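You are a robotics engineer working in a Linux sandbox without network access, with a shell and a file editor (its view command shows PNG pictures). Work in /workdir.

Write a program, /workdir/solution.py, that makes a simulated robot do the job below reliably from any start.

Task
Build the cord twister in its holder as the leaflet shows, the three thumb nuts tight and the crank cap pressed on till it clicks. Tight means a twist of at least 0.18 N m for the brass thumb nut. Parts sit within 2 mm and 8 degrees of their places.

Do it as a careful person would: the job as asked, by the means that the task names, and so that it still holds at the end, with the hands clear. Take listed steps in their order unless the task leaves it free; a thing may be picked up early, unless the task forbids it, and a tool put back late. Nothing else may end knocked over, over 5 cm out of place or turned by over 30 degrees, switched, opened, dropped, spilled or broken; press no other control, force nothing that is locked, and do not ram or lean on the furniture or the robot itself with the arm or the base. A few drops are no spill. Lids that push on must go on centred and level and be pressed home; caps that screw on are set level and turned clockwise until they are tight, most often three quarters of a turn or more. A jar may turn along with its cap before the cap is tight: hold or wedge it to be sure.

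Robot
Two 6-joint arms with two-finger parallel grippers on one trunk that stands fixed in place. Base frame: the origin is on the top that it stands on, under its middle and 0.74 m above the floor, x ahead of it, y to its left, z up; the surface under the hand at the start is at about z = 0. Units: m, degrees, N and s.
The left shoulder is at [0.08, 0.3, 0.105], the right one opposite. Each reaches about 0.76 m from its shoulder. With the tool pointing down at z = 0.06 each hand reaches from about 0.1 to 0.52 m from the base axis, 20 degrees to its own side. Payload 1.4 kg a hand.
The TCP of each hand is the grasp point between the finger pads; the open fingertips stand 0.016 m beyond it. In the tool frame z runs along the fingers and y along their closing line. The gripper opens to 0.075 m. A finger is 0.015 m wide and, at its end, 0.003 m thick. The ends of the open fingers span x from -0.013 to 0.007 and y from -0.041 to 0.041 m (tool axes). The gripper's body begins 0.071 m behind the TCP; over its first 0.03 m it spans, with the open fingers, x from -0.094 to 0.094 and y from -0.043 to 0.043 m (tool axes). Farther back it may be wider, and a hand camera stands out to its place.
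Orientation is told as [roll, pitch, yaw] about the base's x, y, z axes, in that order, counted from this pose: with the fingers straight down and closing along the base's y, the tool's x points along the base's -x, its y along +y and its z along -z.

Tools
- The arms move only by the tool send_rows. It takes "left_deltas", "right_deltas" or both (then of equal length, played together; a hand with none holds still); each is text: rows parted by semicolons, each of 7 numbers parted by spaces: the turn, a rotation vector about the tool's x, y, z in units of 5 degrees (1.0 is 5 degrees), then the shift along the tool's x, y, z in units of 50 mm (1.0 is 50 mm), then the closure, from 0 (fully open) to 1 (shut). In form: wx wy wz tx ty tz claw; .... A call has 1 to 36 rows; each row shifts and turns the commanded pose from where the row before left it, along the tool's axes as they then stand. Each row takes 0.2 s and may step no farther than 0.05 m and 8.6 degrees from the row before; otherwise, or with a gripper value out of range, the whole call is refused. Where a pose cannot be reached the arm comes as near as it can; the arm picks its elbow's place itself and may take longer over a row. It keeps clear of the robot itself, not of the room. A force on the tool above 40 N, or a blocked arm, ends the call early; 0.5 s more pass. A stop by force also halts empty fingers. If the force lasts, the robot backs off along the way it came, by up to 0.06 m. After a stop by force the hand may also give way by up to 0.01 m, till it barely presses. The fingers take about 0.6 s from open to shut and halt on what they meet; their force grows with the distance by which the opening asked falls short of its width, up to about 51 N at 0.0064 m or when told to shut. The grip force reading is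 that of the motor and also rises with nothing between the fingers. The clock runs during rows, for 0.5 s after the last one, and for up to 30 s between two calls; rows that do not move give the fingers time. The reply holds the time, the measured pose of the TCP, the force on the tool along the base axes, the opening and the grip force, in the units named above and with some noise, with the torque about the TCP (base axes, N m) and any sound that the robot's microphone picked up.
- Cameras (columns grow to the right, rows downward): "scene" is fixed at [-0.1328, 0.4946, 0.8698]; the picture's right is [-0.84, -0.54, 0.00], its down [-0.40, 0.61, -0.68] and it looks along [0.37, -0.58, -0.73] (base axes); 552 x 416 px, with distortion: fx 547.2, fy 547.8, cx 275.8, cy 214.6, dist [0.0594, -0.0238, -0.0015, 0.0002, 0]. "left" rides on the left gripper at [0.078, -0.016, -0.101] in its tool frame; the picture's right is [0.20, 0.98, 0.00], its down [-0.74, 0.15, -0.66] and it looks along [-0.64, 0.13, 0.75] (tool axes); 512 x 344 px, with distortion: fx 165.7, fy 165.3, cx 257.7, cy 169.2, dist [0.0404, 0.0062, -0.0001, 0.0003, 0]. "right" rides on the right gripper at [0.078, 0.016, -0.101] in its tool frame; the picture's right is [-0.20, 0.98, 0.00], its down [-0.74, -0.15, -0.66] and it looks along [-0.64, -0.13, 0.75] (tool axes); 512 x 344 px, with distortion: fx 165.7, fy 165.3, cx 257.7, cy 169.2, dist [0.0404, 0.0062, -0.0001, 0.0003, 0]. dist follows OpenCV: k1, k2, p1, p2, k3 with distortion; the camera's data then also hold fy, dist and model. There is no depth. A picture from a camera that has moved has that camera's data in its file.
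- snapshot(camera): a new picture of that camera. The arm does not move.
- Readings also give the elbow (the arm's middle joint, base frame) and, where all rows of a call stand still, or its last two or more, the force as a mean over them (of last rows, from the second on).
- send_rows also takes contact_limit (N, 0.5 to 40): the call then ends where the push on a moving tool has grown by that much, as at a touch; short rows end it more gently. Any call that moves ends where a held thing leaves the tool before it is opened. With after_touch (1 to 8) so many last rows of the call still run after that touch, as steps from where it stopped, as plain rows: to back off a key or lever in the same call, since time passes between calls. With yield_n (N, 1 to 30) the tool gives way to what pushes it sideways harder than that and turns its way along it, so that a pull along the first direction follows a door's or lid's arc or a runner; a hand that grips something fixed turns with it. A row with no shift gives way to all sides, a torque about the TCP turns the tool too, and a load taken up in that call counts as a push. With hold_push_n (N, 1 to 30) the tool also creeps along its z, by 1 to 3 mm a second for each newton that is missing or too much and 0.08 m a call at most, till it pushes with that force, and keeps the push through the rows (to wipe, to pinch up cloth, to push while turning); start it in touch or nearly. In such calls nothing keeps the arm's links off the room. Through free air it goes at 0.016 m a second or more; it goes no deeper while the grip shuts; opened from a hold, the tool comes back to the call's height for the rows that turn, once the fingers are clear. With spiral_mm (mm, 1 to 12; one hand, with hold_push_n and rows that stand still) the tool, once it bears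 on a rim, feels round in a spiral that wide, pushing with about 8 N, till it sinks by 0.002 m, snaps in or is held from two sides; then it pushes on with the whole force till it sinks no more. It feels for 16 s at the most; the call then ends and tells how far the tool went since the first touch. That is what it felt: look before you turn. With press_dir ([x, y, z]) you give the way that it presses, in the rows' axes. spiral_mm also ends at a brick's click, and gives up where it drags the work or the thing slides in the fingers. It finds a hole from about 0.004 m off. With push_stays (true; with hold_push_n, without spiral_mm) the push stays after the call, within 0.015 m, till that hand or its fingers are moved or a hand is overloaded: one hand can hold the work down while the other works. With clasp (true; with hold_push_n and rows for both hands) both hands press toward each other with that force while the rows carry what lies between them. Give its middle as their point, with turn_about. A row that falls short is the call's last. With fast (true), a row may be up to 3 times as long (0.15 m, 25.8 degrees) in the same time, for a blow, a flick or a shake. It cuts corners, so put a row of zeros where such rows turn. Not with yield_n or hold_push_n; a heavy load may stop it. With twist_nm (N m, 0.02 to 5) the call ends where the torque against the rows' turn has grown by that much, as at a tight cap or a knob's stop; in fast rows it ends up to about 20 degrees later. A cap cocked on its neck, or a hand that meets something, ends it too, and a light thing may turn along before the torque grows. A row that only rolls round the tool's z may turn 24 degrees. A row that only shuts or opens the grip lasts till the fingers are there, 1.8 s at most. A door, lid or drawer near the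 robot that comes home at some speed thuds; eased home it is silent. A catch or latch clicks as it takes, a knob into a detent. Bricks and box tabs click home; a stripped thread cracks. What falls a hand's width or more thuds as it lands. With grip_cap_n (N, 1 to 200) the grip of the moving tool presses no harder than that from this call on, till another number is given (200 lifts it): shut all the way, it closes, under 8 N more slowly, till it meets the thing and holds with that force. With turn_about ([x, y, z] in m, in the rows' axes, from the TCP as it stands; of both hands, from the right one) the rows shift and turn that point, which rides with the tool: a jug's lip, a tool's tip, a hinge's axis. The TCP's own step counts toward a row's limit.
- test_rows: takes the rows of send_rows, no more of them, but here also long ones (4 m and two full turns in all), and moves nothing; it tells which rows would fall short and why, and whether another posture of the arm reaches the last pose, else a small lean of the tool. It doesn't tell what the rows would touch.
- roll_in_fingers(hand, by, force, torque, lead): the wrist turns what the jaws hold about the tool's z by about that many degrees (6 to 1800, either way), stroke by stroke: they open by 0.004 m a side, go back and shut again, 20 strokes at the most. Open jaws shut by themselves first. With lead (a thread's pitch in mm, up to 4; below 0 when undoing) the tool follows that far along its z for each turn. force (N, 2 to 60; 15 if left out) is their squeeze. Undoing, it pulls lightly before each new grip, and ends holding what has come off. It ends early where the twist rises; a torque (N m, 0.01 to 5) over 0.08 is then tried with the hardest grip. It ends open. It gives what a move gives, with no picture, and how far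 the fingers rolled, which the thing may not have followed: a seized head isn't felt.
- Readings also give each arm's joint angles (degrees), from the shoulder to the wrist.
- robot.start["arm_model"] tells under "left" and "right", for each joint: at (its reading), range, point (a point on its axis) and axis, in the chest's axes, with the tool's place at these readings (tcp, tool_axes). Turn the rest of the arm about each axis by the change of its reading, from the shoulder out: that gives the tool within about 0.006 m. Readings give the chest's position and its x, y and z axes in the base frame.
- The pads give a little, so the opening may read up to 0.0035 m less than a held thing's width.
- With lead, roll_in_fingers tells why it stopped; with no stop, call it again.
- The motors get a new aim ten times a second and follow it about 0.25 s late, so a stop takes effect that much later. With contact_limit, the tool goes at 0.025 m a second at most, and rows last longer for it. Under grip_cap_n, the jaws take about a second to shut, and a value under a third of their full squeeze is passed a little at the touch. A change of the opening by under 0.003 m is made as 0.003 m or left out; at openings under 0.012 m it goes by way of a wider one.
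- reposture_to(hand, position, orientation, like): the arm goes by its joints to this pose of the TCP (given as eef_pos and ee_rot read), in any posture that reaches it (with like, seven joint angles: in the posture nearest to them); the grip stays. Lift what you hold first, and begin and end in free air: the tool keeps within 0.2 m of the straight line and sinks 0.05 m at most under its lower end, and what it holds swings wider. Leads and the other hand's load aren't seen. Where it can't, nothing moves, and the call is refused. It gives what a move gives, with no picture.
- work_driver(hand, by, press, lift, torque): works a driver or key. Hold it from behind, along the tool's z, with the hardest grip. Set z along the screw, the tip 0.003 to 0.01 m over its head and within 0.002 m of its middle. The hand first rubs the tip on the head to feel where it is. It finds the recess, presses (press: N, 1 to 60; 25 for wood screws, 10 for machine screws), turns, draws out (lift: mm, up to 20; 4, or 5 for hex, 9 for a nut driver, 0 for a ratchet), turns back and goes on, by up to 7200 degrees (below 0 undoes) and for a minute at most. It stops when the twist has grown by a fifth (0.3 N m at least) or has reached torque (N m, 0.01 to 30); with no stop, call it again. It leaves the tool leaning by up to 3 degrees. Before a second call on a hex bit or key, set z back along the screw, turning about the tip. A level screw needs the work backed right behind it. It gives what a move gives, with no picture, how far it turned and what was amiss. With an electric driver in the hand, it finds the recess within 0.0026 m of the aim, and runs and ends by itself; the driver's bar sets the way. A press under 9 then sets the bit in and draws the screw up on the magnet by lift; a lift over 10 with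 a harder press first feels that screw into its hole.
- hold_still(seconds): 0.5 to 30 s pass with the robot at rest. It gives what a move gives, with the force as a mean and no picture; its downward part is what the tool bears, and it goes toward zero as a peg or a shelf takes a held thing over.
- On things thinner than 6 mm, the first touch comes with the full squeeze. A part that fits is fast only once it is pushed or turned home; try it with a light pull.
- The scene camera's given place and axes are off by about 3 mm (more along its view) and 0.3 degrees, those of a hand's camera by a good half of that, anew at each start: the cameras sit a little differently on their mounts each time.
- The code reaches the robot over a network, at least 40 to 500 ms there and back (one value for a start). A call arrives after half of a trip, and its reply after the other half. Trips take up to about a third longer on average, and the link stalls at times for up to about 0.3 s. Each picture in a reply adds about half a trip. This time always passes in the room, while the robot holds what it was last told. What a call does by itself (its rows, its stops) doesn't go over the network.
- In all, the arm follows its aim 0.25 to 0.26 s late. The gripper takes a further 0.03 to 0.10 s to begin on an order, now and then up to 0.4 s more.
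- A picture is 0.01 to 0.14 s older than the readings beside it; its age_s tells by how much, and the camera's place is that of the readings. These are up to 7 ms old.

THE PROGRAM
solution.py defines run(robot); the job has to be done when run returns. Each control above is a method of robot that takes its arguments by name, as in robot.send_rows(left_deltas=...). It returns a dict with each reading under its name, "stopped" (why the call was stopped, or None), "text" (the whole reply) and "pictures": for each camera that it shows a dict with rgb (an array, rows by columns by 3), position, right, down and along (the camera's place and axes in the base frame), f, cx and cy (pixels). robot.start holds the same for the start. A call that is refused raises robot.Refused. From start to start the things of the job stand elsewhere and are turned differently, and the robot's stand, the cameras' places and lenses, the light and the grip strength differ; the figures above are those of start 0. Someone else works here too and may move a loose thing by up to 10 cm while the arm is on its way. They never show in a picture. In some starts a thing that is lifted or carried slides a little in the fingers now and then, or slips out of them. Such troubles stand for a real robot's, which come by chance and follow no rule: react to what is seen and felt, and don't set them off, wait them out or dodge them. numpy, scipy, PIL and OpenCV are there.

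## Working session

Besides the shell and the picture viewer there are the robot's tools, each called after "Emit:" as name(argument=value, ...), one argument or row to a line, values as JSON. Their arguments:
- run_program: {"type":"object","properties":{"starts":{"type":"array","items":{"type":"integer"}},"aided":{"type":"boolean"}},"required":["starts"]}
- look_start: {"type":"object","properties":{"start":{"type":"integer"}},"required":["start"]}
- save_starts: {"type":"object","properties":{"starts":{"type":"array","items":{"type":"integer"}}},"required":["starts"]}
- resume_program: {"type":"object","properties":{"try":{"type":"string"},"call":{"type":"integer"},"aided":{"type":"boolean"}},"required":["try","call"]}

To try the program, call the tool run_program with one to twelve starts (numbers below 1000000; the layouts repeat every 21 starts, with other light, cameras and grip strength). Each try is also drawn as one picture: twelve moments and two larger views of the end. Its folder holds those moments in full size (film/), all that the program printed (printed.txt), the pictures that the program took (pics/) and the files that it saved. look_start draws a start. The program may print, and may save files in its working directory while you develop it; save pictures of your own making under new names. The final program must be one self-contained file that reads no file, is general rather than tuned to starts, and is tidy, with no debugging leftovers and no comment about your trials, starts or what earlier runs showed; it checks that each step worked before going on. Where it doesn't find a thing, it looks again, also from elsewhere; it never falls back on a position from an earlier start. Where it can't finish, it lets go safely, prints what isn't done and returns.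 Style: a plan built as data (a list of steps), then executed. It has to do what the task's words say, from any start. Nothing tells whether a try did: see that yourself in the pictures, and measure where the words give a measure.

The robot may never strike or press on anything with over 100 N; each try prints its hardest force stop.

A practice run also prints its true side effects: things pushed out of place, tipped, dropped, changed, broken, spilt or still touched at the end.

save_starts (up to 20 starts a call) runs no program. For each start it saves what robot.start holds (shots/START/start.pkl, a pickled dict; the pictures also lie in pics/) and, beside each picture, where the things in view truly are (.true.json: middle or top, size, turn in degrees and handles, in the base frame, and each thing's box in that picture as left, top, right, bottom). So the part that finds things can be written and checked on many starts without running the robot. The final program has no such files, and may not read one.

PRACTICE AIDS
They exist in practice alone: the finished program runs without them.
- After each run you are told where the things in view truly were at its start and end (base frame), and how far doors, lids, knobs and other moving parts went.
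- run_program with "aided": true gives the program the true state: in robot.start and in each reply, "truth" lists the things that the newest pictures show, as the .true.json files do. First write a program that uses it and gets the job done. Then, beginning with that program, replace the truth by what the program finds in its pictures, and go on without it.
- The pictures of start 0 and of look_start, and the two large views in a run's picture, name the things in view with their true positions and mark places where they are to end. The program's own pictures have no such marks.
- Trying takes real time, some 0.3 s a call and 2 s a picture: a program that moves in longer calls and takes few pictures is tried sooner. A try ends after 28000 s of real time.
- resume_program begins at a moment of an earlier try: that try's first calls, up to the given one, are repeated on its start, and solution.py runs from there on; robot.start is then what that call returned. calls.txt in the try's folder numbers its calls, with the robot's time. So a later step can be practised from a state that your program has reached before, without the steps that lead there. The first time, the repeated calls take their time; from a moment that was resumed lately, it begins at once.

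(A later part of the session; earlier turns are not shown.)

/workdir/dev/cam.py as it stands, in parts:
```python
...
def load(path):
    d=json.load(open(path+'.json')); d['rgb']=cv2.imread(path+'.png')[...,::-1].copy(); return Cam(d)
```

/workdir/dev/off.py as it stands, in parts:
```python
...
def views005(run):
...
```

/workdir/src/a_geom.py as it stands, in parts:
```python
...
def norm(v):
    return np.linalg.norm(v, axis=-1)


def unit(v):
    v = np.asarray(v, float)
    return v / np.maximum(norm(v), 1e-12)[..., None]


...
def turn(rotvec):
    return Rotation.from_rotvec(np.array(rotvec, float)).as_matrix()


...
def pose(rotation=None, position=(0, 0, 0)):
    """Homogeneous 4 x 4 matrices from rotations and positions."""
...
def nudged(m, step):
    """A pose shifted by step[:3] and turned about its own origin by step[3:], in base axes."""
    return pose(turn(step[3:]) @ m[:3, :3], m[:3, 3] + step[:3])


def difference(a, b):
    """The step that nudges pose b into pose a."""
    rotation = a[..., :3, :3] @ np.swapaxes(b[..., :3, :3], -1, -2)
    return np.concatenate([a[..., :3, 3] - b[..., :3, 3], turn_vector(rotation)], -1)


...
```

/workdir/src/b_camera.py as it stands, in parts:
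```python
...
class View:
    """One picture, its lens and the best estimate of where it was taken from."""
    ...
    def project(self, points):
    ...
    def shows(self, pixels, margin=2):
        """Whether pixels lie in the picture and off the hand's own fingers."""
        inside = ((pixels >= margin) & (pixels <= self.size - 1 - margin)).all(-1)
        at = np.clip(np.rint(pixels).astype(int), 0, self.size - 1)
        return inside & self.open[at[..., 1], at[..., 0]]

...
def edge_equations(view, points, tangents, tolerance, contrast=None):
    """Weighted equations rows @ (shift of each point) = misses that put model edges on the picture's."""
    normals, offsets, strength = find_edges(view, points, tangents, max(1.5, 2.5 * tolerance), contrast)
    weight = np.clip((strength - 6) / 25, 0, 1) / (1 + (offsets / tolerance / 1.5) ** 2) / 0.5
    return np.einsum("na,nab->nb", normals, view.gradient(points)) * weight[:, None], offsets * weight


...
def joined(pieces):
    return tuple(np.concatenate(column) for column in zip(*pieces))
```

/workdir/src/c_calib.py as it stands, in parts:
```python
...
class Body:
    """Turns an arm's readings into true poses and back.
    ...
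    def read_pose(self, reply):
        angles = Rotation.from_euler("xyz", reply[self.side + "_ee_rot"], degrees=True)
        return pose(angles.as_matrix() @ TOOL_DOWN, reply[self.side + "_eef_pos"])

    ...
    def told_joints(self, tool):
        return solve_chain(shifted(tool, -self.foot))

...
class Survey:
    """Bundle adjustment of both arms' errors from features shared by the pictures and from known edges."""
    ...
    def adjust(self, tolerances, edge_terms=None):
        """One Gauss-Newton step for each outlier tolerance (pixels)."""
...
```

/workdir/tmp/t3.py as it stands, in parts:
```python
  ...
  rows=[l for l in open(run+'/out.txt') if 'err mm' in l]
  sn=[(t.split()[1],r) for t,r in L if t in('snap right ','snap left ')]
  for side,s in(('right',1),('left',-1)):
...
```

```bash
cd /workdir; cat src/a_geom.py src/b_camera.py
```

```text
import math
from dataclasses import dataclass, field

import cv2
import numpy as np
import scipy.sparse.csgraph
from scipy import ndimage, sparse
from scipy.spatial.transform import Rotation

cv2.setNumThreads(1)

# ---------------------------------------------------------------- geometry

MM = 0.001
DEG = math.pi / 180
EX, EY, UP = np.eye(3)
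TOOL_DOWN = np.diag([-1.0, 1.0, -1.0])


def norm(v):
    return np.linalg.norm(v, axis=-1)


def unit(v):
    v = np.asarray(v, float)
    return v / np.maximum(norm(v), 1e-12)[..., None]


def dot(a, b):
    return (a * b).sum(-1)


def wrap(angle, period=2 * math.pi):
    return (angle + period / 2) % period - period / 2


def heading(angle):
    angle = np.asarray(angle, float)
    return np.stack([np.cos(angle), np.sin(angle), 0 * angle], -1)


def angle_between(a, b):
    return np.arccos(np.clip(dot(unit(a), unit(b)), -1, 1))


def turn(rotvec):
    return Rotation.from_rotvec(np.array(rotvec, float)).as_matrix()


def turn_vector(matrix):
    return Rotation.from_matrix(matrix).as_rotvec()


def axis_turn(axis, angle):
    """Rotation matrices about the x, y or z axis (0, 1, 2) for any array of angles."""
    c, s = np.cos(angle), np.sin(angle)
    i, j = (axis + 1) % 3, (axis + 2) % 3
    m = np.zeros(np.shape(angle) + (3, 3))
    m[..., axis, axis] = 1
    m[..., i, i] = m[..., j, j] = c
    m[..., j, i], m[..., i, j] = s, -s
    return m


def shortest_turn(a, b):
    """The smallest rotation that takes direction a to direction b."""
    axis = np.cross(a, b)
    if norm(axis) < 1e-9:
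        axis = np.cross(a, EX if abs(a[0]) < 0.9 else EY)
    return turn(unit(axis) * angle_between(a, b))


def pose(rotation=None, position=(0, 0, 0)):
    """Homogeneous 4 x 4 matrices from rotations and positions."""
    rotation = np.eye(3) if rotation is None else np.asarray(rotation)
    position = np.asarray(position, float)
    m = np.zeros(np.broadcast_shapes(rotation.shape[:-2], position.shape[:-1]) + (4, 4))
    m[..., :3, :3], m[..., :3, 3], m[..., 3, 3] = rotation, position, 1
    return m


def inverse(m):
    back = np.swapaxes(m[..., :3, :3], -1, -2)
    return pose(back, -(back @ m[..., :3, 3:])[..., 0])


def place(m, points):
    """Points of a body carried to one or many poses."""
    points = np.asarray(points, float)
    if points.ndim == 1:
        return m[..., :3, :3] @ points + m[..., :3, 3]
    return points @ np.swapaxes(m[..., :3, :3], -1, -2) + m[..., None, :3, 3]


def shifted(m, shift):
    return pose(m[..., :3, :3], m[..., :3, 3] + shift)


def nudged(m, step):
    """A pose shifted by step[:3] and turned about its own origin by step[3:], in base axes."""
    return pose(turn(step[3:]) @ m[:3, :3], m[:3, 3] + step[:3])


def difference(a, b):
    """The step that nudges pose b into pose a."""
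    rotation = a[..., :3, :3] @ np.swapaxes(b[..., :3, :3], -1, -2)
    return np.concatenate([a[..., :3, 3] - b[..., :3, 3], turn_vector(rotation)], -1)


def turned_about(m, point, rotvec):
    rotation = turn(rotvec)
    return pose(rotation, point - rotation @ point) @ m


def flat_pose(x, y, yaw, z=0.0):
    return pose(axis_turn(2, yaw), (x, y, z))


def yaw_of(m):
    return math.atan2(m[1, 0], m[0, 0])


def tool_rotation(azimuth, lean, bank=0.0):
    """Fingers down with the camera behind them, leaning forward along the azimuth, then sideways."""
    return axis_turn(2, azimuth) @ axis_turn(0, bank) @ axis_turn(1, -np.asarray(lean)) @ TOOL_DOWN


# ---------------------------------------------------------------- kinematics

BASE_X, BASE_Y = 0.06, 0.3
SHOULDER = np.array([0.02, 0.0, 0.105])
UPPER_ARM = 0.264
FOREARM = np.array([0.245, 0.0, 0.06])
WRIST = 0.074
WRIST_TO_TCP = np.array([0.044, 0.0, 0.1663])
LINK_MASSES = (1.5, 1.0, 0.47, 0.4, 0.7)


def chain(q):
    """Tool pose and joint centres (shoulder, elbow, wrist pitch, wrist cross) over the arm's foot."""
    q = np.asarray(q, float)
    swing = axis_turn(2, q[..., 0])
    upper = swing @ axis_turn(1, q[..., 1])
    fore = upper @ axis_turn(1, q[..., 2] - math.pi / 2)
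    wrist = fore @ axis_turn(1, q[..., 3] - math.pi / 2)
    hand = wrist @ axis_turn(0, q[..., 4]) @ axis_turn(2, q[..., 5]) @ TOOL_DOWN
    shoulder = swing @ SHOULDER
    elbow = shoulder + upper[..., 2] * UPPER_ARM
    pitch = elbow + fore @ FOREARM
    cross = pitch - wrist[..., 2] * WRIST
    return pose(hand, cross + hand @ WRIST_TO_TCP), np.stack([shoulder, elbow, pitch, cross], -2)


def solve_chain(tool):
    """Joint angles, elbow up, for tool poses over the arm's foot; NaN out of reach."""
    cross = place(tool, -WRIST_TO_TCP)
    q1 = np.arctan2(cross[..., 1], cross[..., 0])
    m = axis_turn(2, -q1) @ tool[..., :3, :3] @ TOOL_DOWN
    slope = np.arctan2(m[..., 0, 2], m[..., 2, 2])
    q5 = -np.arcsin(np.clip(m[..., 1, 2], -1, 1))
    q6 = np.arctan2(m[..., 1, 0], m[..., 1, 1])
    out = np.hypot(cross[..., 0], cross[..., 1]) + WRIST * np.sin(slope) - SHOULDER[0]
    high = cross[..., 2] + WRIST * np.cos(slope) - SHOULDER[2]
    fore = norm(FOREARM)
    with np.errstate(invalid="ignore"):
        bend = np.arccos((out ** 2 + high ** 2 - UPPER_ARM ** 2 - fore ** 2) / (2 * UPPER_ARM * fore))
    q2 = np.arctan2(out, high) - np.arctan2(fore * np.sin(bend), UPPER_ARM + fore * np.cos(bend))
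    q3 = bend + math.atan2(FOREARM[2], FOREARM[0])
    return np.stack([q1, q2, q3, slope + math.pi - q2 - q3, q5, q6], -1)


def joint_axes(q):
    """A point on each joint's axis, the axes, and the tool pose."""
    tool, centres = chain(q)
    level = heading(q[..., 0] + math.pi / 2)
    across = unit(np.cross(level, centres[..., 2, :] - centres[..., 3, :]))
    axes = np.stack([UP + 0 * level, level, level, level, across, -tool[..., :3, 2]], -2)
    points = np.concatenate([0 * centres[..., :1, :], centres, centres[..., 3:, :]], -2)
    return points, axes, tool


def gravity_torques(q):
    points, axes, tool = joint_axes(np.asarray(q, float))
    p = np.moveaxis(points, -2, 0)
    middles = [(p[1] + p[2]) / 2, (p[2] + p[3]) / 2, (p[3] + p[4]) / 2, p[4], place(tool, (-0.035, 0, -0.11))]
    torques = np.zeros(np.shape(q))
    for link, (mass, middle) in enumerate(zip(LINK_MASSES, middles)):
        moment = dot(axes, np.cross(middle[..., None, :] - points, -9.81 * mass * UP))
        torques[..., :link + 2] += moment[..., :link + 2]
    return torques


# ---------------------------------------------------------------- pictures

def camera_pose(picture):
    axes = np.array([picture["right"], picture["down"], picture["along"]], float).T
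    return pose(Rotation.from_matrix(axes).as_matrix(), picture["position"])


class View:
    """One picture, its lens and the best estimate of where it was taken from."""

    newest = None, None

    def __init__(self, picture, arm=None):
        self.rgb = np.ascontiguousarray(picture["rgb"])
        self.focal = np.array([picture["f"], picture.get("fy", picture["f"])], float)
        self.middle = np.array([picture["cx"], picture["cy"]], float)
        self.dist = np.array(picture.get("dist", np.zeros(5)), float)
        self.size = np.array(self.rgb.shape[1::-1])
        self.told = self.pose = camera_pose(picture)
        self.arm = arm
        self.open = np.ones(self.rgb.shape[:2], bool)

    @property
    def image(self):
        if View.newest[0] is not self:
            View.newest = self, self.rgb.astype(np.float32)
        return View.newest[1]

    @property
    def eye(self):
        return self.pose[:3, 3]

    def local(self, points):
        return (np.asarray(points, float) - self.eye) @ self.pose[:3, :3]

    def project(self, points):
        c = self.local(points)
        depth = np.maximum(c[..., 2], 1e-4)
        x, y = np.clip(c[..., 0] / depth, -3, 3), np.clip(c[..., 1] / depth, -3, 3)
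        k1, k2, p1, p2, k3 = self.dist
        r = x * x + y * y
        gain = 1 + np.minimum(r, 4 if k2 >= 0 else 1) * (k1 + np.minimum(r, 4 if k2 >= 0 else 1) * (k2 + r * k3))
        u = x * gain + 2 * p1 * x * y + p2 * (r + 2 * x * x)
        v = y * gain + p1 * (r + 2 * y * y) + 2 * p2 * x * y
        return np.stack([u, v], -1) * self.focal + self.middle

    def slopes(self, pixels):
        """Undistorted x/z and y/z of pixels."""
        pixels = np.asarray(pixels, float)
        lens = np.array([[self.focal[0], 0, self.middle[0]], [0, self.focal[1], self.middle[1]], [0, 0, 1]])
        stop = (cv2.TERM_CRITERIA_COUNT, 12, 0)
        flat = cv2.undistortPointsIter(pixels.reshape(-1, 1, 2), lens, self.dist, None, None, stop)
        return flat.reshape(pixels.shape)

    def rays(self, pixels):
        slopes = self.slopes(pixels)
        return unit(np.concatenate([slopes, np.ones_like(slopes[..., :1])], -1) @ self.pose[:3, :3].T)

    def on_level(self, pixels, height):
        rays = self.rays(pixels)
        return self.eye + rays * (height - self.eye[2]) / rays[..., 2:]

    def shows(self, pixels, margin=2):
        """Whether pixels lie in the picture and off the hand's own fingers."""
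        inside = ((pixels >= margin) & (pixels <= self.size - 1 - margin)).all(-1)
        at = np.clip(np.rint(pixels).astype(int), 0, self.size - 1)
        return inside & self.open[at[..., 1], at[..., 0]]

    def gradient(self, points):
        """How the pixels of points move as the points do: (..., 2, 3)."""
        here = self.project(points)
        return np.stack([(self.project(points + 1e-5 * axis) - here) / 1e-5 for axis in np.eye(3)], -1)


def sample(image, pixels, smooth=cv2.INTER_LINEAR):
    """Image values at an array of pixels."""
    flat = np.asarray(pixels, np.float32).reshape(-1, 2)
    if not len(flat):
        return np.zeros(pixels.shape[:-1] + image.shape[2:], image.dtype)
    grid = np.resize(flat, (-(-len(flat) // 256), 256, 2))
    values = cv2.remap(image, grid, None, smooth, borderMode=cv2.BORDER_REPLICATE)
    return values.reshape((-1,) + image.shape[2:])[:len(flat)].reshape(pixels.shape[:-1] + image.shape[2:])


def level_grid(x_range, y_range, step, height=0.0):
    x, y = np.meshgrid(np.arange(*x_range, step), np.arange(*y_range, step), indexing="ij")
    return np.stack([x, y, np.full_like(x, height)], -1)


def find_edges(view, points, tangents, reach, contrast=None):
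    """Looks for the nearest strong edge across each model edge point.

    Gives the pixel normals (to the right of the tangent in the picture), the offsets along them and the
    edges' strengths. With contrast, an RGB direction, only edges that change that way count.
    """
    pixels = view.project(points)
    along = unit(view.project(points + 1e-4 * tangents) - pixels)
    normals = np.stack([-along[:, 1], along[:, 0]], 1)
    steps = np.arange(-2 * math.ceil(reach) - 4, 2 * math.ceil(reach) + 5) * 0.5
    line = pixels[:, None] + steps[:, None] * normals[:, None]
    profile = sum(sample(view.image, line + side * along[:, None]) for side in (-0.8, 0, 0.8)) / 3
    change = profile[:, 4:] - profile[:, :-4] + profile[:, 3:-1] - profile[:, 1:-3]
    strength = norm(change) if contrast is None else np.maximum(dot(change, np.asarray(contrast)[..., None, :]), 0)
    steps = steps[2:-2]
    peaks = (strength[:, 1:-1] >= strength[:, :-2]) & (strength[:, 1:-1] > strength[:, 2:])
    best = 1 + (peaks * np.sqrt(strength[:, 1:-1]) * np.exp(-0.5 * (steps[1:-1] / reach) ** 2)).argmax(1)
    rows = np.arange(len(points))
    before, top, after = (strength[rows, best + k] for k in (-1, 0, 1))
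    offsets = steps[best] + 0.25 * np.clip((before - after) / np.minimum(before - 2 * top + after, -1e-6), -1, 1)
    usable = peaks[rows, best - 1] & view.shows(pixels + offsets[:, None] * normals) & view.shows(pixels)
    return normals, offsets, top * usable


def edge_equations(view, points, tangents, tolerance, contrast=None):
    """Weighted equations rows @ (shift of each point) = misses that put model edges on the picture's."""
    normals, offsets, strength = find_edges(view, points, tangents, max(1.5, 2.5 * tolerance), contrast)
    weight = np.clip((strength - 6) / 25, 0, 1) / (1 + (offsets / tolerance / 1.5) ** 2) / 0.5
    return np.einsum("na,nab->nb", normals, view.gradient(points)) * weight[:, None], offsets * weight


def circle(radius, count, middle=(0, 0, 0)):
    """Points and counter-clockwise tangents of a level circle."""
    angles = (np.arange(count) + 0.5) * 2 * math.pi / count
    return np.asarray(middle) + radius * heading(angles), heading(angles + math.pi / 2)


def polyline(corners, spacing):
    """Points and tangents along straight pieces."""
    points, tangents = [], []
    for a, b in zip(np.asarray(corners, float), np.asarray(corners, float)[1:]):
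        count = max(1, round(norm(b - a) / spacing))
        points.append(a + (np.arange(count)[:, None] + 0.5) / count * (b - a))
        tangents.append(np.tile(unit(b - a), (count, 1)))
    return np.concatenate(points), np.concatenate(tangents)


def joined(pieces):
    return tuple(np.concatenate(column) for column in zip(*pieces))
```

```bash
cd /workdir; cat src/c_calib.py dev/ld.py dev/off.py dev/har.py
```

```text
# ---------------------------------------------------------------- where an arm truly is

class Body:
    """Turns an arm's readings into true poses and back.

    The errors are joint offsets, a shifted and tilted foot, a shifted camera mount and joints that
    bend under gravity. All are fitted from the pictures at each start.
    """

    SPREAD = np.concatenate([np.array([1, 1.5, 1.5, 4, 3, 4]) * DEG, [15 * MM] * 3, [1.5 * DEG] * 3,
                             [1.2 * MM] * 3, [0.15 * DEG] * 3, np.array([0.01, 0.03, 0.08, 0.3, 0.8, 1]) * DEG])

    def __init__(self, side, start):
        self.side = side
        self.sign = 1 if side == "right" else -1
        self.foot = np.array([BASE_X, -self.sign * BASE_Y, 0.0])
        ranges = np.radians(np.array(start["arm_model"][side]["range"])[[0, 1, 3, 4, 5, 6]])
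        ranges[4] -= math.pi / 2
        self.limits = np.sort(ranges * np.array([self.sign, 1, 1, 1, -self.sign, -self.sign])[:, None])
        self.told_mount = inverse(self.read_pose(start)) @ camera_pose(start["pictures"][side])
        self.errors = np.zeros(len(self.SPREAD))

    def read_pose(self, reply):
        angles = Rotation.from_euler("xyz", reply[self.side + "_ee_rot"], degrees=True)
        return pose(angles.as_matrix() @ TOOL_DOWN, reply[self.side + "_eef_pos"])

    def told_pose(self, q):
        return shifted(chain(q)[0], self.foot)

    def told_joints(self, tool):
        return solve_chain(shifted(tool, -self.foot))

    def parts(self, q, errors=None):
        e = self.errors if errors is None else errors
        bend = e[:6] + e[18:24] * gravity_torques(q)
        return pose(turn(e[9:12]), self.foot + e[6:9]), bend, nudged(self.told_mount, e[12:18])

    @property
    def mount(self):
        return nudged(self.told_mount, self.errors[12:18])

    def true_chain(self, q):
        foot, bend, _ = self.parts(q)
        tool, centres = chain(q + bend)
        return foot @ tool, place(foot, centres)

    def true_pose(self, q):
        return self.true_chain(q)[0]

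    def camera(self, q, errors=None):
        foot, bend, mount = self.parts(q, errors)
        return foot @ chain(q + bend)[0] @ mount

    def joints(self, tool):
        """The readings at which the tool truly has the given poses; NaN out of reach."""
        q = solve_chain(inverse(self.parts(np.zeros(6))[0]) @ tool)
        return q - self.parts(q - self.errors[:6])[1]

    def slack(self, q):
        """How far joints are from their nearest limit; negative beyond it or out of reach."""
        room = np.minimum(q - self.limits[:, 0], self.limits[:, 1] - q).min(-1)
        return np.nan_to_num(room, nan=-1.0)


def feature_tracks(views):
    """Corners seen in three or more views: rows of (view, point), their pixels, and the points."""
    finder = cv2.SIFT_create(900, contrastThreshold=0.015, enable_precise_upscale=True)
    found = []
    for view in views:
        keys, codes = finder.detectAndCompute(cv2.cvtColor(view.rgb, cv2.COLOR_RGB2GRAY), view.open.astype(np.uint8))
        small = [i for i, key in enumerate(keys) if key.size < 12]
        pixels = np.array([keys[i].pt for i in small]).reshape(-1, 2)
        codes = np.sqrt(codes[small] / codes[small].sum(1, keepdims=True)) if len(small) > 20 else None
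        found.append((pixels, codes))
    first = np.cumsum([0] + [len(pixels) for pixels, _ in found])
    rays = [view.rays(pixels) if len(pixels) else np.zeros((0, 3)) for view, (pixels, _) in zip(views, found)]
    links = [np.zeros((0, 2), int)]
    for i, (a, (a_pixels, a_codes)) in enumerate(zip(views, found)):
        for j, (b, (b_pixels, b_codes)) in enumerate(zip(views[:i], found)):
            if a_codes is None or b_codes is None:
                continue
            unlike = 1 - a_codes @ b_codes.T
            nearest = unlike.argmin(1)
            two = np.partition(unlike, 1, axis=1)[:, :2]
            plane = unit(np.cross(b.eye - a.eye, rays[i]))
            pairs = np.flatnonzero((two[:, 0] < 0.62 * two[:, 1]) & (unlike.argmin(0)[nearest] == np.arange(len(two)))
                                   & (np.abs(dot(plane, rays[j][nearest])) < 0.22))
            if len(pairs) < 13:
                continue
            _, agree = cv2.findEssentialMat(a.slopes(a_pixels[pairs]), b.slopes(b_pixels[nearest[pairs]]),
                                            np.eye(3), cv2.RANSAC, 0.999, 0.006)
            if agree is not None and agree.sum() >= 11:
                pairs = pairs[agree[:, 0] > 0]
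                links.append(np.stack([first[i] + pairs, first[j] + nearest[pairs]], 1))
    links = np.concatenate(links)
    graph = sparse.coo_matrix((np.ones(len(links)), links.T), shape=(first[-1],) * 2)
    group = sparse.csgraph.connected_components(graph, directed=False)[1]
    owner = np.repeat(np.arange(len(views)), np.diff(first))
    all_rays, all_pixels = np.concatenate(rays), np.concatenate([pixels for pixels, _ in found])
    eyes = np.array([view.eye for view in views])
    rows, points = [], []
    for label in np.flatnonzero(np.bincount(group) >= 3):
        members = np.flatnonzero(group == label)
        point, firmness = meeting_point(eyes[owner[members]], all_rays[members])
        sight = point - eyes[owner[members]]
        if (len(set(owner[members])) == len(members) and firmness > 0.004 and norm(sight).min() > 0.05
                and angle_between(sight, all_rays[members]).max() < 0.2):
            rows += [(owner[m], len(points), m) for m in members]
            points.append(point)
    rows = np.array(rows, int).reshape(-1, 3)
    return rows[:, :2], all_pixels[rows[:, 2]], np.array(points).reshape(-1, 3)


def meeting_point(eyes, rays):
    across = np.eye(3) - rays[:, :, None] * rays[:, None, :]
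    total = across.sum(0)
    point = np.linalg.solve(total + 1e-9 * np.eye(3), np.einsum("nij,nj->i", across, eyes))
    return point, np.linalg.eigvalsh(total)[0] / len(rays)


class Survey:
    """Bundle adjustment of both arms' errors from features shared by the pictures and from known edges."""

    PLAY = np.array([0.4 * MM] * 3 + [0.08 * DEG] * 3)
    SCENE_SPREAD = np.array([3 * MM] * 3 + [0.3 * DEG] * 3)

    def __init__(self, bodies, views):
        self.bodies, self.views = bodies, views
        self.rows, self.pixels, self.points = feature_tracks(views)
        self.extra = np.zeros((len(views), 6))

    def pose_views(self):
        """Sets the views' poses from the unknowns; gives how the poses move with them."""
        count = len(Body.SPREAD)
        link = np.zeros((len(self.views), 6, count * len(self.bodies) + self.extra.size))
        link[:, :, -self.extra.size:] = np.eye(self.extra.size).reshape(-1, 6, self.extra.size)
        for i, view in enumerate(self.views):
            view.pose = nudged(view.told, self.extra[i])
        for b, body in enumerate(self.bodies):
            own = [i for i, view in enumerate(self.views) if view.arm is body]
            q = np.array([self.views[i].q for i in own])
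            poses = body.camera(q)
            for k, step in enumerate(np.eye(count) * 1e-5):
                link[own, :, b * count + k] = difference(body.camera(q, body.errors + step), poses) / 1e-5
            for i, camera in zip(own, poses):
                self.views[i].pose = nudged(camera, self.extra[i])
        return link.reshape(self.extra.size, -1)

    def adjust(self, tolerances, edge_terms=None):
        """One Gauss-Newton step for each outlier tolerance (pixels)."""
        size = self.extra.size
        spread = np.concatenate([Body.SPREAD] * len(self.bodies)
                                + [self.PLAY if view.arm else self.SCENE_SPREAD for view in self.views])
        which, point = self.rows.T
        for tolerance in tolerances:
            link = self.pose_views()
            miss, slope = np.zeros((len(which), 2)), np.zeros((len(which), 2, 3))
            for i, view in enumerate(self.views):
                own = which == i
                miss[own] = self.pixels[own] - view.project(self.points[point[own]])
                slope[own] = view.gradient(self.points[point[own]])
            weight = 1 / (0.5 * np.sqrt(1 + dot(miss, miss) / tolerance ** 2))
            miss, slope = miss * weight[:, None], slope * weight[:, None, None]
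            sight = self.points[point] - np.array([view.eye for view in self.views])[which]
            on_view = np.concatenate([-slope, np.cross(slope, sight[:, None])], 2)
            by_view = sparse.bsr_matrix((on_view, which, np.arange(len(which) + 1)), shape=(miss.size, size))
            by_point = sparse.bsr_matrix((slope, point, np.arange(len(which) + 1)), shape=(miss.size, self.points.size))
            blocks = np.tile(np.eye(3) * 100.0, (len(self.points), 1, 1))
            np.add.at(blocks, point, slope.transpose(0, 2, 1) @ slope)
            loose = sparse.bsr_matrix((np.linalg.inv(blocks), np.arange(len(blocks)), np.arange(len(blocks) + 1)))
            mixed, pull = by_view.T @ by_point, by_point.T @ miss.ravel()
            firm = (by_view.T @ by_view - mixed @ loose @ mixed.T).toarray()
            push = by_view.T @ miss.ravel() - mixed @ (loose @ pull)
            for i, view in enumerate(self.views if edge_terms else []):
                rows, misses = edge_terms(view, tolerance)
                firm[6 * i:6 * i + 6, 6 * i:6 * i + 6] += rows.T @ rows
                push[6 * i:6 * i + 6] += rows.T @ misses
            now = np.concatenate([body.errors for body in self.bodies] + [self.extra.ravel()])
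            step = np.linalg.solve(link.T @ firm @ link + np.diag(spread ** -2), link.T @ push - now / spread ** 2)
            for body, change in zip(self.bodies, step[:-size].reshape(len(self.bodies), -1)):
                body.errors = body.errors + change
            self.extra += step[-size:].reshape(-1, 6)
            self.points += (loose @ (pull - mixed.T @ (link @ step))).reshape(-1, 3)
        self.pose_views()
import glob,os
def load_src(upto='z'):
    ns={'__name__':'sol'}
    import sys,types
    m=types.ModuleType('sol'); sys.modules['sol']=m
    for f in sorted(glob.glob('/workdir/src/*.py')):
        if os.path.basename(f)[0]<=upto: exec(compile(open(f).read(),f,'exec'),m.__dict__)
    return m
import sys,pickle,time;sys.path.insert(0,'/workdir/dev')
import ld;sol=ld.load_src();from sol import *
np.set_printoptions(precision=2,suppress=True,linewidth=200)
def views005(run):
    L=pickle.load(open(run+'/log.pkl','rb')); s=L[0][1]; B={a:Body(a,s) for a in('right','left')}; V=[]
    for t,r in L:
        if t.startswith('snap'):
            a=t.split()[1]; v=View(r['pictures'][a],B.get(a)); v.tag=t; v.truth=r.get('truth'); v.name=a
            if v.arm: v.q=v.arm.told_joints(v.told@inverse(v.arm.told_mount)); v.opening=r[a+'_opening']
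            V.append(v)
    for a in B:
        st=np.array([v.rgb.mean(2) for v in V if v.name==a]); m=(np.percentile(st,15,axis=0)<75)&(np.percentile(st,70,axis=0)<125); m[:130]=0
        m=cv2.dilate(m.astype(np.uint8),np.ones((9,9),np.uint8))==0
        for v in V:
            if v.name==a: v.open=m
    return s,B,V
def ortho(v,xr,yr,z,res):
    P=level_grid(xr,yr,res,z)[::-1,::-1]; uv=v.project(P)
    return sample(v.rgb,uv,cv2.INTER_CUBIC),v.shows(uv)
def gridded(im,xr,yr,res,step,x0=0,y0=0):
    im=np.ascontiguousarray(im[...,::-1]).astype(np.uint8); H,W=im.shape[:2]
    for x in np.arange(np.ceil(xr[0]/step),xr[1]/step)*step:
        r=int(round(H-1-(x-xr[0])/res)); cv2.putText(im,'%d'%round(x*1000),(0,r+4),0,0.4,(0,0,255),1)
        for y in np.arange(np.ceil(yr[0]/step),yr[1]/step)*step:
            c=int(round(W-1-(y-yr[0])/res)); cv2.circle(im,(c,r),1,(255,0,0),-1); cv2.putText(im,'%d'%round(y*1000),(c-12,10),0,0.4,(0,0,255),1)
    return im
import numpy as np, time, pickle
from kin import *
np.set_printoptions(precision=4,suppress=True,linewidth=200)
class H:
    def __init__(s,robot):
        s.r=robot; s.last=robot.start; s.log=[('start',robot.start)]
        s.k={a:Kin(robot.start,a) for a in('left','right')}
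        s.cmd={a:s.pose(a) for a in s.k}; s.claw={a:0 for a in s.k}
    def pose(s,a): return np.array(s.last[a+'_eef_pos']),rot(s.last[a+'_ee_rot'])
    def q(s,a): return np.radians(np.array(s.last[a+'_joint angles'])[IDX])
    def call(s,name,tag='',**kw):
        r=getattr(s.r,name)(**kw); s.log.append((tag or name,r))
        if 'left_eef_pos' in r: s.last=r
        ex=[l for l in r['text'].split('\n') if not l.startswith(('t:','left_','right_','chest','right joints','left joints','taken'))]
        if ex or r['stopped']: print('   !',r['stopped'],ex)
        return r
    def send(s,a,poses,**kw):
        for i in range(0,len(poses)-1,36):
            r=s.call('send_rows',**{a+'_deltas':rows(poses[i:i+37],s.claw[a])},**kw)
        s.cmd[a]=poses[-1]; return r
    def go(s,a,p,r,step=0.045,ang=8,still=0,**kw):
        R=r if np.ndim(r)==2 else rot(r); p=np.array(p,float)
        L=line(*s.cmd[a],p,R,step,ang); q=s.q(a)
        for pp,RR in L:
            q=s.k[a].ik(pp,RR,q)
            if q is None or (q<s.k[a].lim[:,0]).any() or (q>s.k[a].lim[:,1]).any():
                print('unreachable',a,p,rpy(R),None if q is None else np.degrees(q)); return None
        return s.send(a,L+[L[-1]]*still,**kw)
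    def show(s,a,tag=''):
        p,R=s.pose(a); c=s.cmd[a]
        print(tag,a,'t',s.last['t'],'p',p,'err mm',np.round((p-c[0])*1000,1),'deg',np.round(np.degrees(logm(R@c[1].T)),1),'F',s.last[a+'_ft_force'],'open',s.last[a+'_opening'],s.last[a+'_finger_force'])
    def snap(s,c,tag=''):
        r=s.r.snapshot(camera=c); s.log.append(('snap '+c+' '+tag,{**{k:v for k,v in s.last.items() if k!='pictures'},**r})); return r
    def save(s): pickle.dump(s.log,open('log.pkl','wb'))

def hand_points(p,R):
    P=np.array([[0,.04,.016],[0,-.04,.016],[-.094,.043,-.07],[-.094,-.043,-.07],[.01,.043,-.07],[.01,-.043,-.07],[.09,.03,-.09],[.09,-.03,-.09],[-.044,0,-.2],[0,0,.016]])
    return P@R.T+p
def crude_ok(k,q,a,hy,zmin=0.06):
    if (q<k.lim[:,0]+0.03).any() or (q>k.lim[:,1]-0.03).any(): return False
    p,R=k.fk(q); P=hand_points(p,R)
    if (P[:,2]<zmin).any() or (P[:,0]>0.5+0.4*P[:,2]).any() or (P[:,0]<0.09).any(): return False
    if ((np.hypot(P[:,0]-0.348,P[:,1]-hy)<0.13)&(P[:,2]<0.125)).any(): return False
    if ((P[:,1]>0.36)&(P[:,2]<0.2)).any(): return False
    if ((P[:,1]>0.0)&(P[:,0]>0.24)&(P[:,2]<0.1)).any(): return False
    for b in(0.3,-0.3):
        if (np.hypot(P[:,0]-0.06,P[:,1]-b)<0.1).any(): return False
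    if (P[:,1]*(1 if a=='right' else -1)>0.2).any(): return False
    return True
def jpath(k,q0,q1):
    n=1
    while True:
        Q=[q0+(q1-q0)*i/n for i in range(n+1)]; L=[k.fk(q) for q in Q]
        if all(np.linalg.norm(a[0]-b[0])<0.048 and np.degrees(np.linalg.norm(logm(a[1].T@b[1])))<8.4 for a,b in zip(L,L[1:])): return Q,L
        n+=1
def jgo(h,a,q1,**kw):
    k=h.k[a]; q0=k.ik(*h.cmd[a],h.q(a)); Q,L=jpath(k,q0,q1); L[0]=h.cmd[a]
    return h.send(a,L,**kw)
def tool(az,tilt,roll=0): return expm(np.radians([0,0,az]))@expm(np.radians([roll,0,0]))@expm(np.radians([0,-tilt,0]))@R0
```

View /workdir/start0/pics/000_scene.png

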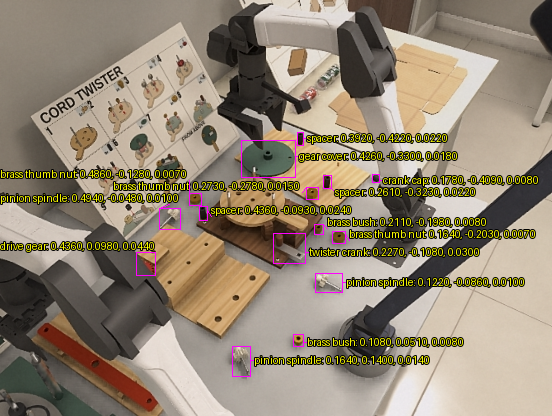

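```bash
cd /workdir; cat tmp/t7.py tmp/t8.py tmp/t9.py; ls runs/004_start2 runs/004_start2/pics runs/005_start8 | head -80; cat start0/pics/000_scene.json | head -50
```

```text
import sys;sys.path.insert(0,'dev')
from off import *
s,B,V=views005('runs/005_start8'); V=[v for v in V if 'gripper' not in v.tag][:-1]
t=time.time();S=Survey(list(B.values()),V);print(time.time()-t,len(S.points))
S.adjust([8,6,4,3,2,1.5,1,.7,.6,.5,.5]);print(time.time()-t)
for b in B.values(): print(b.errors/np.r_[[DEG]*6,[MM]*3,[DEG]*3,[MM]*3,[DEG]*9])
print(S.extra.std(0)/[MM,MM,MM,DEG,DEG,DEG],S.extra[-1]/[MM,MM,MM,DEG,DEG,DEG])
P=S.points; m=(np.hypot(P[:,0]-.348,P[:,1]+.055)<.06);print(np.sort(P[m,2])*1000)
pickle.dump(V,open('tmp/V8.pkl','wb'))
out=[]
for z in(0.06,0.01):
    xr,yr=(0.2,0.46),(-0.155,0.045);A=[]
    for v in V:
        if v.arm and norm(v.eye-[.348,-.055,.06])<0.23:
            im,ok=ortho(v,xr,yr,z,0.0003);im=im.astype(np.float32);im[~ok]=np.nan;A.append(im)
    out.append(gridded(np.nan_to_num(np.nanmedian(A,0)),xr,yr,0.0003,0.02))
cv2.imwrite('tmp/a.png',np.hstack(out))
import sys;sys.path.insert(0,'dev')
from off import *
L=pickle.load(open('runs/005_start8/log.pkl','rb'));s=L[0][1]
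g=[r for t,r in L if t=='snap left gripper']
v=View(g[3]['pictures']['left']); v.pose=pose(turn([-0.5997,-0.48825,1.3037]),[0.078,-0.0161,-0.1011])
def ony(uv,y):
    r=v.rays(np.array(uv,float)); return (v.eye+r*(y-v.eye[1])/r[:,1:2])*1000
print(ony([[301.5,150],[296,160],[294,200],[291,236],[315,190],[330,218],[342,243]],0.0373))
print(ony([[209.5,134.5],[210,137],[209,152],[200,195],[187,250],[190,172],[170,205],[159,220]],-0.0373))
def tri(a,b,d):
    ra,rb=v.rays(np.array([a,b],float)); p,_=meeting_point(np.array([v.eye-[0,d,0],v.eye]),np.array([ra,rb])); return p*1000
print(tri((301.5,150),(258.5,141),.0373),tri((208,134),(256.5,141),-.0373),tri((384,261),(307,255),.0373),tri((342,243),(265,234),.0373),tri((362,217),(296,212),.0373),tri((119,200),(209,212),-.0373),tri((190,152),(243,167),-.0373),tri((261,239),(173,230),.0373))
# side view with calibrated cams
V=pickle.load(open('tmp/V8.pkl','rb'));B={a:[v.arm for v in V if v.name==a][0] for a in('left','right')}
_,_,W=views005('runs/005_start8');W=[w for w in W if 'gripper' in w.tag]
out=[]
for i,ax in((2,0),(6,1)):
    r,l=W[i],W[i+1]; r.pose=B['right'].camera(r.q); T=B['left'].camera(l.q)@inverse(B['left'].told_mount)
    a,b=np.meshgrid(np.arange(-.12,.12,.0004),np.arange(-.23,.03,.0004))
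    P=np.stack([a,0*a,b],-1) if ax==0 else np.stack([0*a+.005,a,b],-1)
    im=sample(r.rgb,r.project(place(T,P.reshape(-1,3))).reshape(a.shape+(2,)),cv2.INTER_CUBIC); im=np.ascontiguousarray((255*(im[...,::-1]/255.)**.5).astype(np.uint8))
    for x in range(-120,120,20):
        for z in range(-220,30,20):
            p=(int((x+120)/.4),int((z+230)/.4));cv2.circle(im,p,1,(0,255,255),-1);cv2.putText(im,str(x),(p[0]-10,10),0,.4,(0,0,255));cv2.putText(im,str(z),(0,p[1]+4),0,.4,(0,0,255))
    out.append(im)
cv2.imwrite('tmp/a.png',np.hstack(out))
import sys;sys.path.insert(0,'dev')
from off import *
from scipy.optimize import least_squares
NOM={'right':pose(turn([-0.51518,-0.63271,1.68977]),[0.0775,0.016,-0.1013]),'left':pose(turn([-0.5997,-0.48825,1.3037]),[0.0777,-0.016,-0.1011])}
G=[]
for i in range(20):
    s=pickle.load(open(f'shots/{i}/start.pkl','rb'))
    for a in NOM: G.append((a,[(View(s['pictures'][a]),0.075)],i))
for st in(2,5,8,23,26,29):
    L=pickle.load(open(f'runs/005_start{st}/log.pkl','rb'))
    for a in NOM:
        R=[r for t,r in L if t=='snap '+a+' ']; p=dict(R[0]['pictures'][a]); p['rgb']=np.mean([r['pictures'][a]['rgb'] for r in R],0).astype(np.uint8)
        l=[(View(p),0.075)]
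        if a=='left': l+=[(View(r['pictures'][a]),r['left_opening']) for t,r in L if t=='snap left gripper' and r['left_opening']<.01]
        G.append((a,l,st))
def outline(x,w,only=None):
    B=np.array([[x[0],0,12],[x[1],0,-8],[x[2],0,-28]])*MM; F=np.array([[x[9],x[3],13],[x[9],x[4],2],[x[10],x[5],-10],[x[10],x[6],-22],[x[11],x[7],-34],[x[11],x[8],-46]])*MM
    out=[]
    for sg in(1,-1):
        for C,d in((B,1),(F,-1)):
            if w<.01 and d==1: continue
            for a,b in zip(C,C[1:]):
                P=a+np.linspace(.1,.9,6)[:,None]*(b-a); P=(P+[0,w/2,0])*[1,sg,1]; out.append((P,np.tile(unit(b-a)*[1,sg,1]*sg*d,(6,1))))
    return joined(out)
x=np.array([-7,-20,-35,3,5,8,12,16,21,7,7,7.]); E=np.zeros((len(G),6))
for it,tol in enumerate([2.5,2,1.5,1,.7,.5,.4,.4]):
    obs=[]
    for g,(a,l,_) in enumerate(G):
        for v,w in l:
            v.pose=nudged(NOM[a],E[g]); P,T=outline(x,w); n,o,st=find_edges(v,P,T,max(1.5,2.5*tol),np.ones(3)/1.7)
            J=np.einsum('na,nab->nb',n,v.gradient(P)); wt=np.clip((st-6)/25,0,1)/(1+(o/tol/1.5)**2)/.4
            Jx=np.stack([dot(J,outline(x+d,w)[0]-P) for d in np.eye(12)],1); A=np.zeros((len(P),12+E.size)); A[:,:12]=Jx; A[:,12+6*g:18+6*g]=np.c_[-J,np.cross(J,P-v.eye)]
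            obs.append((A*wt[:,None],o*wt,o[wt>1]))
    A=np.vstack([o[0] for o in obs]);b=np.concatenate([o[1] for o in obs]); sp=np.r_[[5]*9,[1]*3,np.tile([1.2*MM]*3+[.12*DEG]*3,len(G))]
    d=np.linalg.solve(A.T@A+np.diag(sp**-2),A.T@b-np.r_[0*x[:9],x[9:]-7,E.ravel()]/sp**2)
    if it>1: x+=d[:12]
    E+=d[12:].reshape(-1,6); o=np.concatenate([o[2] for o in obs]); print(x,len(o)/len(b),o.std())
for a in NOM: e=E[[g[0]==a for g in G]]/[MM,MM,MM,DEG,DEG,DEG]; print(a,e.mean(0),e.std(0))
for g,e in zip(G,E):
    if g[2] in(2,5,8): print(g[0],g[2],e/[MM,MM,MM,DEG,DEG,DEG])
runs/004_start2:
calls.txt
film
film.png
log.pkl
pics
printed.txt
solution.py

runs/004_start2/pics:
000_left.json
000_left.png
000_right.json
000_right.png
000_scene.json
000_scene.png
003_right.json
003_right.png
005_right.json
005_right.png
007_right.json
007_right.png
010_right.json
010_right.png
012_right.json
012_right.png
014_right.json
014_right.png
016_right.json
016_right.png
019_right.json
019_right.png
021_right.json
021_right.png
024_right.json
024_right.png
026_right.json
026_right.png
028_right.json
028_right.png
029_right.json
029_right.png
030_scene.json
030_scene.png

runs/005_start8:
ba.pkl
calls.txt
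film
film.png
log.pkl
out.txt
pics
printed.txt
solution.py
{"position": [-0.1328, 0.4946, 0.8698], "right": [-0.8404, -0.5419, 0.0], "down": [-0.3951, 0.6127, -0.6844], "along": [0.3709, -0.5752, -0.7291], "f": 547.2, "cx": 275.8, "cy": 214.6, "fy": 547.8, "dist": [0.0594, -0.0238, -0.0015, 0.0002, 0], "model": "radial", "age_s": 0.037}
```

```bash
cd /workdir; cat > tmp/t10.py <<'E'
import sys;sys.path.insert(0,'dev')
from off import *
out=[]
for st in (2,23,5,26,8,29):
    s,B,V=views005('runs/005_start%d'%st)
    W=[v for v in V if v.name=='right' and 'gripper' not in v.tag]
    # the view that shows most parts
    def n(v):
        P=np.array([t['centre'] for t in v.truth if 'centre' in t]); return (v.shows(v.project(P))&(norm(P-v.eye)<.3)).sum()
    v=max(W,key=n); out.append(v.rgb[...,::-1])
cv2.imwrite('tmp/a.png',np.vstack([np.hstack(out[:3]),np.hstack(out[3:])]))
print(V[0].truth[:3])
E
python tmp/t10.py
```

```text
[{'name': 'brass bush', 'centre': [0.407, 0.252, 0.008], 'size': [0.017, 0.017, 0.016], 'yaw': 14.0, 'tilt': 0, 'foot_top_z': [0.0, 0.017]}, {'name': 'pinion spindle', 'centre': [0.155, 0.151, 0.014], 'size': [0.028, 0.028, 0.055], 'yaw': 149.0, 'tilt': 90, 'foot_top_z': [0.0, 0.028]}, {'name': 'spacer', 'centre': [0.331, -0.15, 0.014], 'size': [0.014, 0.014, 0.028], 'yaw': -72.0, 'tilt': 0, 'foot_top_z': [0.0, 0.028]}]
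```

View /workdir/tmp/a.png

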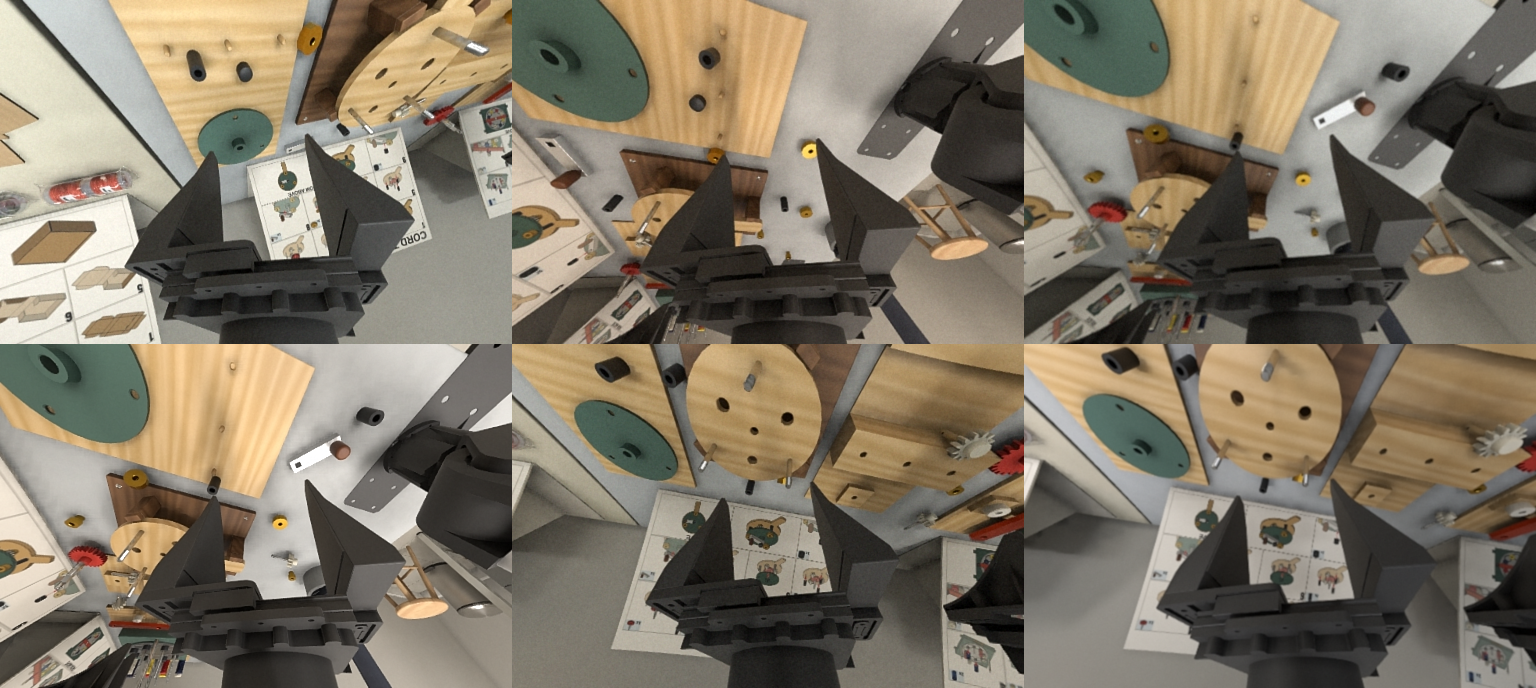

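```bash
cd /workdir; cat > tmp/t11.py <<'E'
import sys;sys.path.insert(0,'dev')
from off import *
NOM={'right':pose(turn([-0.51518,-0.63271,1.68977]),[0.0775,0.016,-0.1013]),'left':pose(turn([-0.5997,-0.48825,1.3037]),[0.0777,-0.016,-0.1011])}
Body.SPREAD[12:15]=4*MM
Bk=np.array([[-8.4,0,12],[-23.1,0,-8],[-36.3,0,-28]])*MM;F=np.array([(8.1,1.67,13),(8.1,3.76,2),(8.1,5.64,-10),(8.1,9.93,-22),(8.3,14.86,-34),(8.3,19.8,-46)])*MM
def outline(w):
    out=[]
    for sg in(1,-1):
        for C,d in((Bk,1),(F,-1)):
            for a,b in zip(C,C[1:]):
                P=a+np.linspace(.1,.9,6)[:,None]*(b-a); P=(P+[0,w/2,0])*[1,sg,1]; out.append((P,np.tile(unit(b-a)*[1,sg,1]*sg*d,(6,1))))
    return joined(out)
for st in map(int,sys.argv[1:]):
    s,B,V=views005('runs/005_start%d'%st); V=[v for v in V if 'gripper' not in v.tag][:-1]
    L=pickle.load(open('runs/005_start%d/log.pkl'%st,'rb')); R=[r for t,r in L if t in('snap left ','snap right ')]
    V=[v for v in V if v.arm]
    for v,r in zip(V,R): v.q2=v.arm.told_joints(v.arm.read_pose(r))
    S=Survey(list(B.values()),V)
    for mode in(0,1):
        if mode:
            for v in V: v.q=v.q2
        S.adjust([8,6,4,3,2,1.5,1,.7,.6,.5,.5])
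        for a,b in B.items():
            print(st,a,mode,'BA',difference(b.mount,NOM[a])/[MM,MM,MM,DEG,DEG,DEG],'extra',S.extra[[v.arm is b for v in V]].std(0)/[MM,MM,MM,DEG,DEG,DEG])
    for a,b in B.items():
        p=dict(s['pictures'][a]); p['rgb']=np.mean([v.rgb for v in V if v.arm is b],0).astype(np.uint8); v=View(p); e=difference(b.mount,NOM[a]); P,T=outline(.075)
        for tol in[2.5,2,1.5,1,.7,.5,.4,.4]:
            v.pose=nudged(NOM[a],e); J,o=edge_equations(v,P,T,tol,np.ones(3)/1.7); A=np.c_[-J,np.cross(J,P-v.eye)]; sp=np.array([4*MM]*3+[.1*DEG]*3)
            e=e+np.linalg.solve(A.T@A+np.diag(sp**-2),A.T@o-e/sp**2)
        print(st,a,'  finger',e/[MM,MM,MM,DEG,DEG,DEG],'told',difference(b.told_mount,NOM[a])/[MM,MM,MM,DEG,DEG,DEG])
E
(python tmp/t11.py 2 5 8 > tmp/o1.txt &  python tmp/t11.py 23 26 29 > tmp/o2.txt; wait); cat tmp/o1.txt tmp/o2.txt
```

```text
2 right 0 BA [-2.03 -0.09  1.91 -0.07 -0.07 -0.02] extra [0.27 0.29 0.15 0.04 0.04 0.09]
2 left 0 BA [-1.02 -0.15  2.63 -0.06 -0.1   0.05] extra [0.33 0.43 0.2  0.04 0.04 0.09]
2 right 1 BA [-1.31 -0.72  1.89 -0.05 -0.05 -0.02] extra [0.3  0.3  0.2  0.05 0.05 0.1 ]
2 left 1 BA [-1.68  0.43  2.63  0.01 -0.07  0.05] extra [0.38 0.38 0.21 0.05 0.04 0.1 ]
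2 right   finger [-1.5  -1.12  2.4  -0.07 -0.01  0.03] told [-0.69  0.66 -0.04 -0.03 -0.01 -0.03]
2 left   finger [-1.36  0.72  3.27  0.03  0.01 -0.02] told [ 0.7  -0.62  0.08 -0.09 -0.03  0.05]
5 right 0 BA [-0.41 -1.53 -0.15  0.04 -0.22  0.11] extra [0.24 0.34 0.11 0.03 0.03 0.09]
5 left 0 BA [-0.87  1.22  0.81 -0.15 -0.04  0.03] extra [0.32 0.33 0.13 0.04 0.04 0.09]
5 right 1 BA [-0.09 -0.73  0.63  0.04 -0.09  0.1 ] extra [0.38 0.38 0.23 0.05 0.06 0.11]
5 left 1 BA [-1.64  1.11  0.85 -0.15  0.06  0.03] extra [0.38 0.36 0.22 0.06 0.07 0.11]
5 right   finger [ 0.09 -1.9   1.2  -0.02  0.02  0.01] told [-0.22 -0.37 -0.15 -0.01 -0.1   0.11]
5 left   finger [-0.44  1.34  2.18 -0.04  0.    0.01] told [ 0.73  0.04  0.07  0.01 -0.06  0.04]
8 right 0 BA [ 3.41  3.06 -5.57 -0.16  0.16 -0.13] extra [0.19 0.28 0.16 0.04 0.03 0.07]
8 left 0 BA [ 0.47  1.01 -2.52 -0.2  -0.22 -0.09] extra [0.3  0.3  0.12 0.03 0.03 0.09]
8 right 1 BA [ 4.7   3.04 -4.   -0.11  0.11 -0.13] extra [0.26 0.32 0.21 0.06 0.05 0.09]
8 left 1 BA [-0.74  1.5  -1.8  -0.14 -0.21 -0.09] extra [0.34 0.31 0.23 0.04 0.05 0.1 ]
8 right   finger [ 4.43  2.9  -3.41 -0.11  0.02  0.04] told [-0.94  0.   -0.54 -0.04  0.08 -0.12]
8 left   finger [-0.07  2.02 -0.03 -0.01 -0.04 -0.  ] told [ 1.15 -0.53  0.05 -0.07  0.01 -0.09]
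23 right 0 BA [ 1.53 -0.4   2.31  0.15  0.   -0.14] extra [0.28 0.37 0.14 0.04 0.04 0.11]
23 left 0 BA [-3.28  2.28  1.38 -0.02 -0.13 -0.17] extra [0.34 0.4  0.18 0.04 0.04 0.09]
23 right 1 BA [ 2.21  0.16  2.57  0.1   0.02 -0.14] extra [0.31 0.42 0.3  0.07 0.05 0.12]
23 left 1 BA [-3.3   1.49  1.48 -0.14 -0.02 -0.17] extra [0.3  0.33 0.27 0.04 0.06 0.08]
23 right   finger [ 1.77 -0.    3.09 -0.02  0.01  0.01] told [ 0.02 -0.73 -0.12  0.06 -0.01 -0.14]
23 left   finger [-2.37  2.19  3.11 -0.03 -0.02  0.  ] told [ 0.07  0.72  0.23  0.06 -0.09 -0.17]
26 right 0 BA [ 3.19 -0.04 -1.37  0.17 -0.18  0.05] extra [0.26 0.3  0.12 0.03 0.02 0.08]
26 left 0 BA [-2.12 -0.87 -2.17  0.05 -0.11 -0.05] extra [0.29 0.32 0.17 0.04 0.03 0.1 ]
26 right 1 BA [ 1.98 -0.64 -0.81  0.12 -0.14  0.05] extra [0.31 0.37 0.22 0.05 0.05 0.1 ]
26 left 1 BA [-1.23 -0.8  -2.11 -0.02 -0.13 -0.05] extra [0.37 0.4  0.27 0.06 0.06 0.11]
26 right   finger [ 1.84 -1.37 -0.84 -0.   -0.02  0.01] told [ 1.18  0.62 -0.1   0.03 -0.03  0.05]
26 left   finger [-0.85 -0.4   0.28  0.06  0.05 -0.03] told [-0.97 -0.06  0.04  0.02  0.03 -0.05]
29 right 0 BA [ 1.73 -1.21  0.75  0.09 -0.32  0.01] extra [0.29 0.33 0.17 0.04 0.04 0.09]
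29 left 0 BA [-2.08  0.02  0.83  0.   -0.21  0.05] extra [0.39 0.33 0.17 0.03 0.04 0.1 ]
29 right 1 BA [ 0.58 -1.61  1.49  0.14 -0.3   0.01] extra [0.31 0.42 0.2  0.06 0.06 0.11]
29 left 1 BA [-0.72  0.15  0.98 -0.02 -0.18  0.05] extra [0.43 0.34 0.23 0.05 0.06 0.11]
29 right   finger [ 0.34 -2.3   1.75 -0.01 -0.02  0.01] told [ 1.35  0.39 -0.25 -0.02  0.01  0.01]
29 left   finger [-0.43  0.3   2.33  0.05  0.01 -0.03] told [-1.24 -0.15 -0.15  0.   -0.01  0.05]
```

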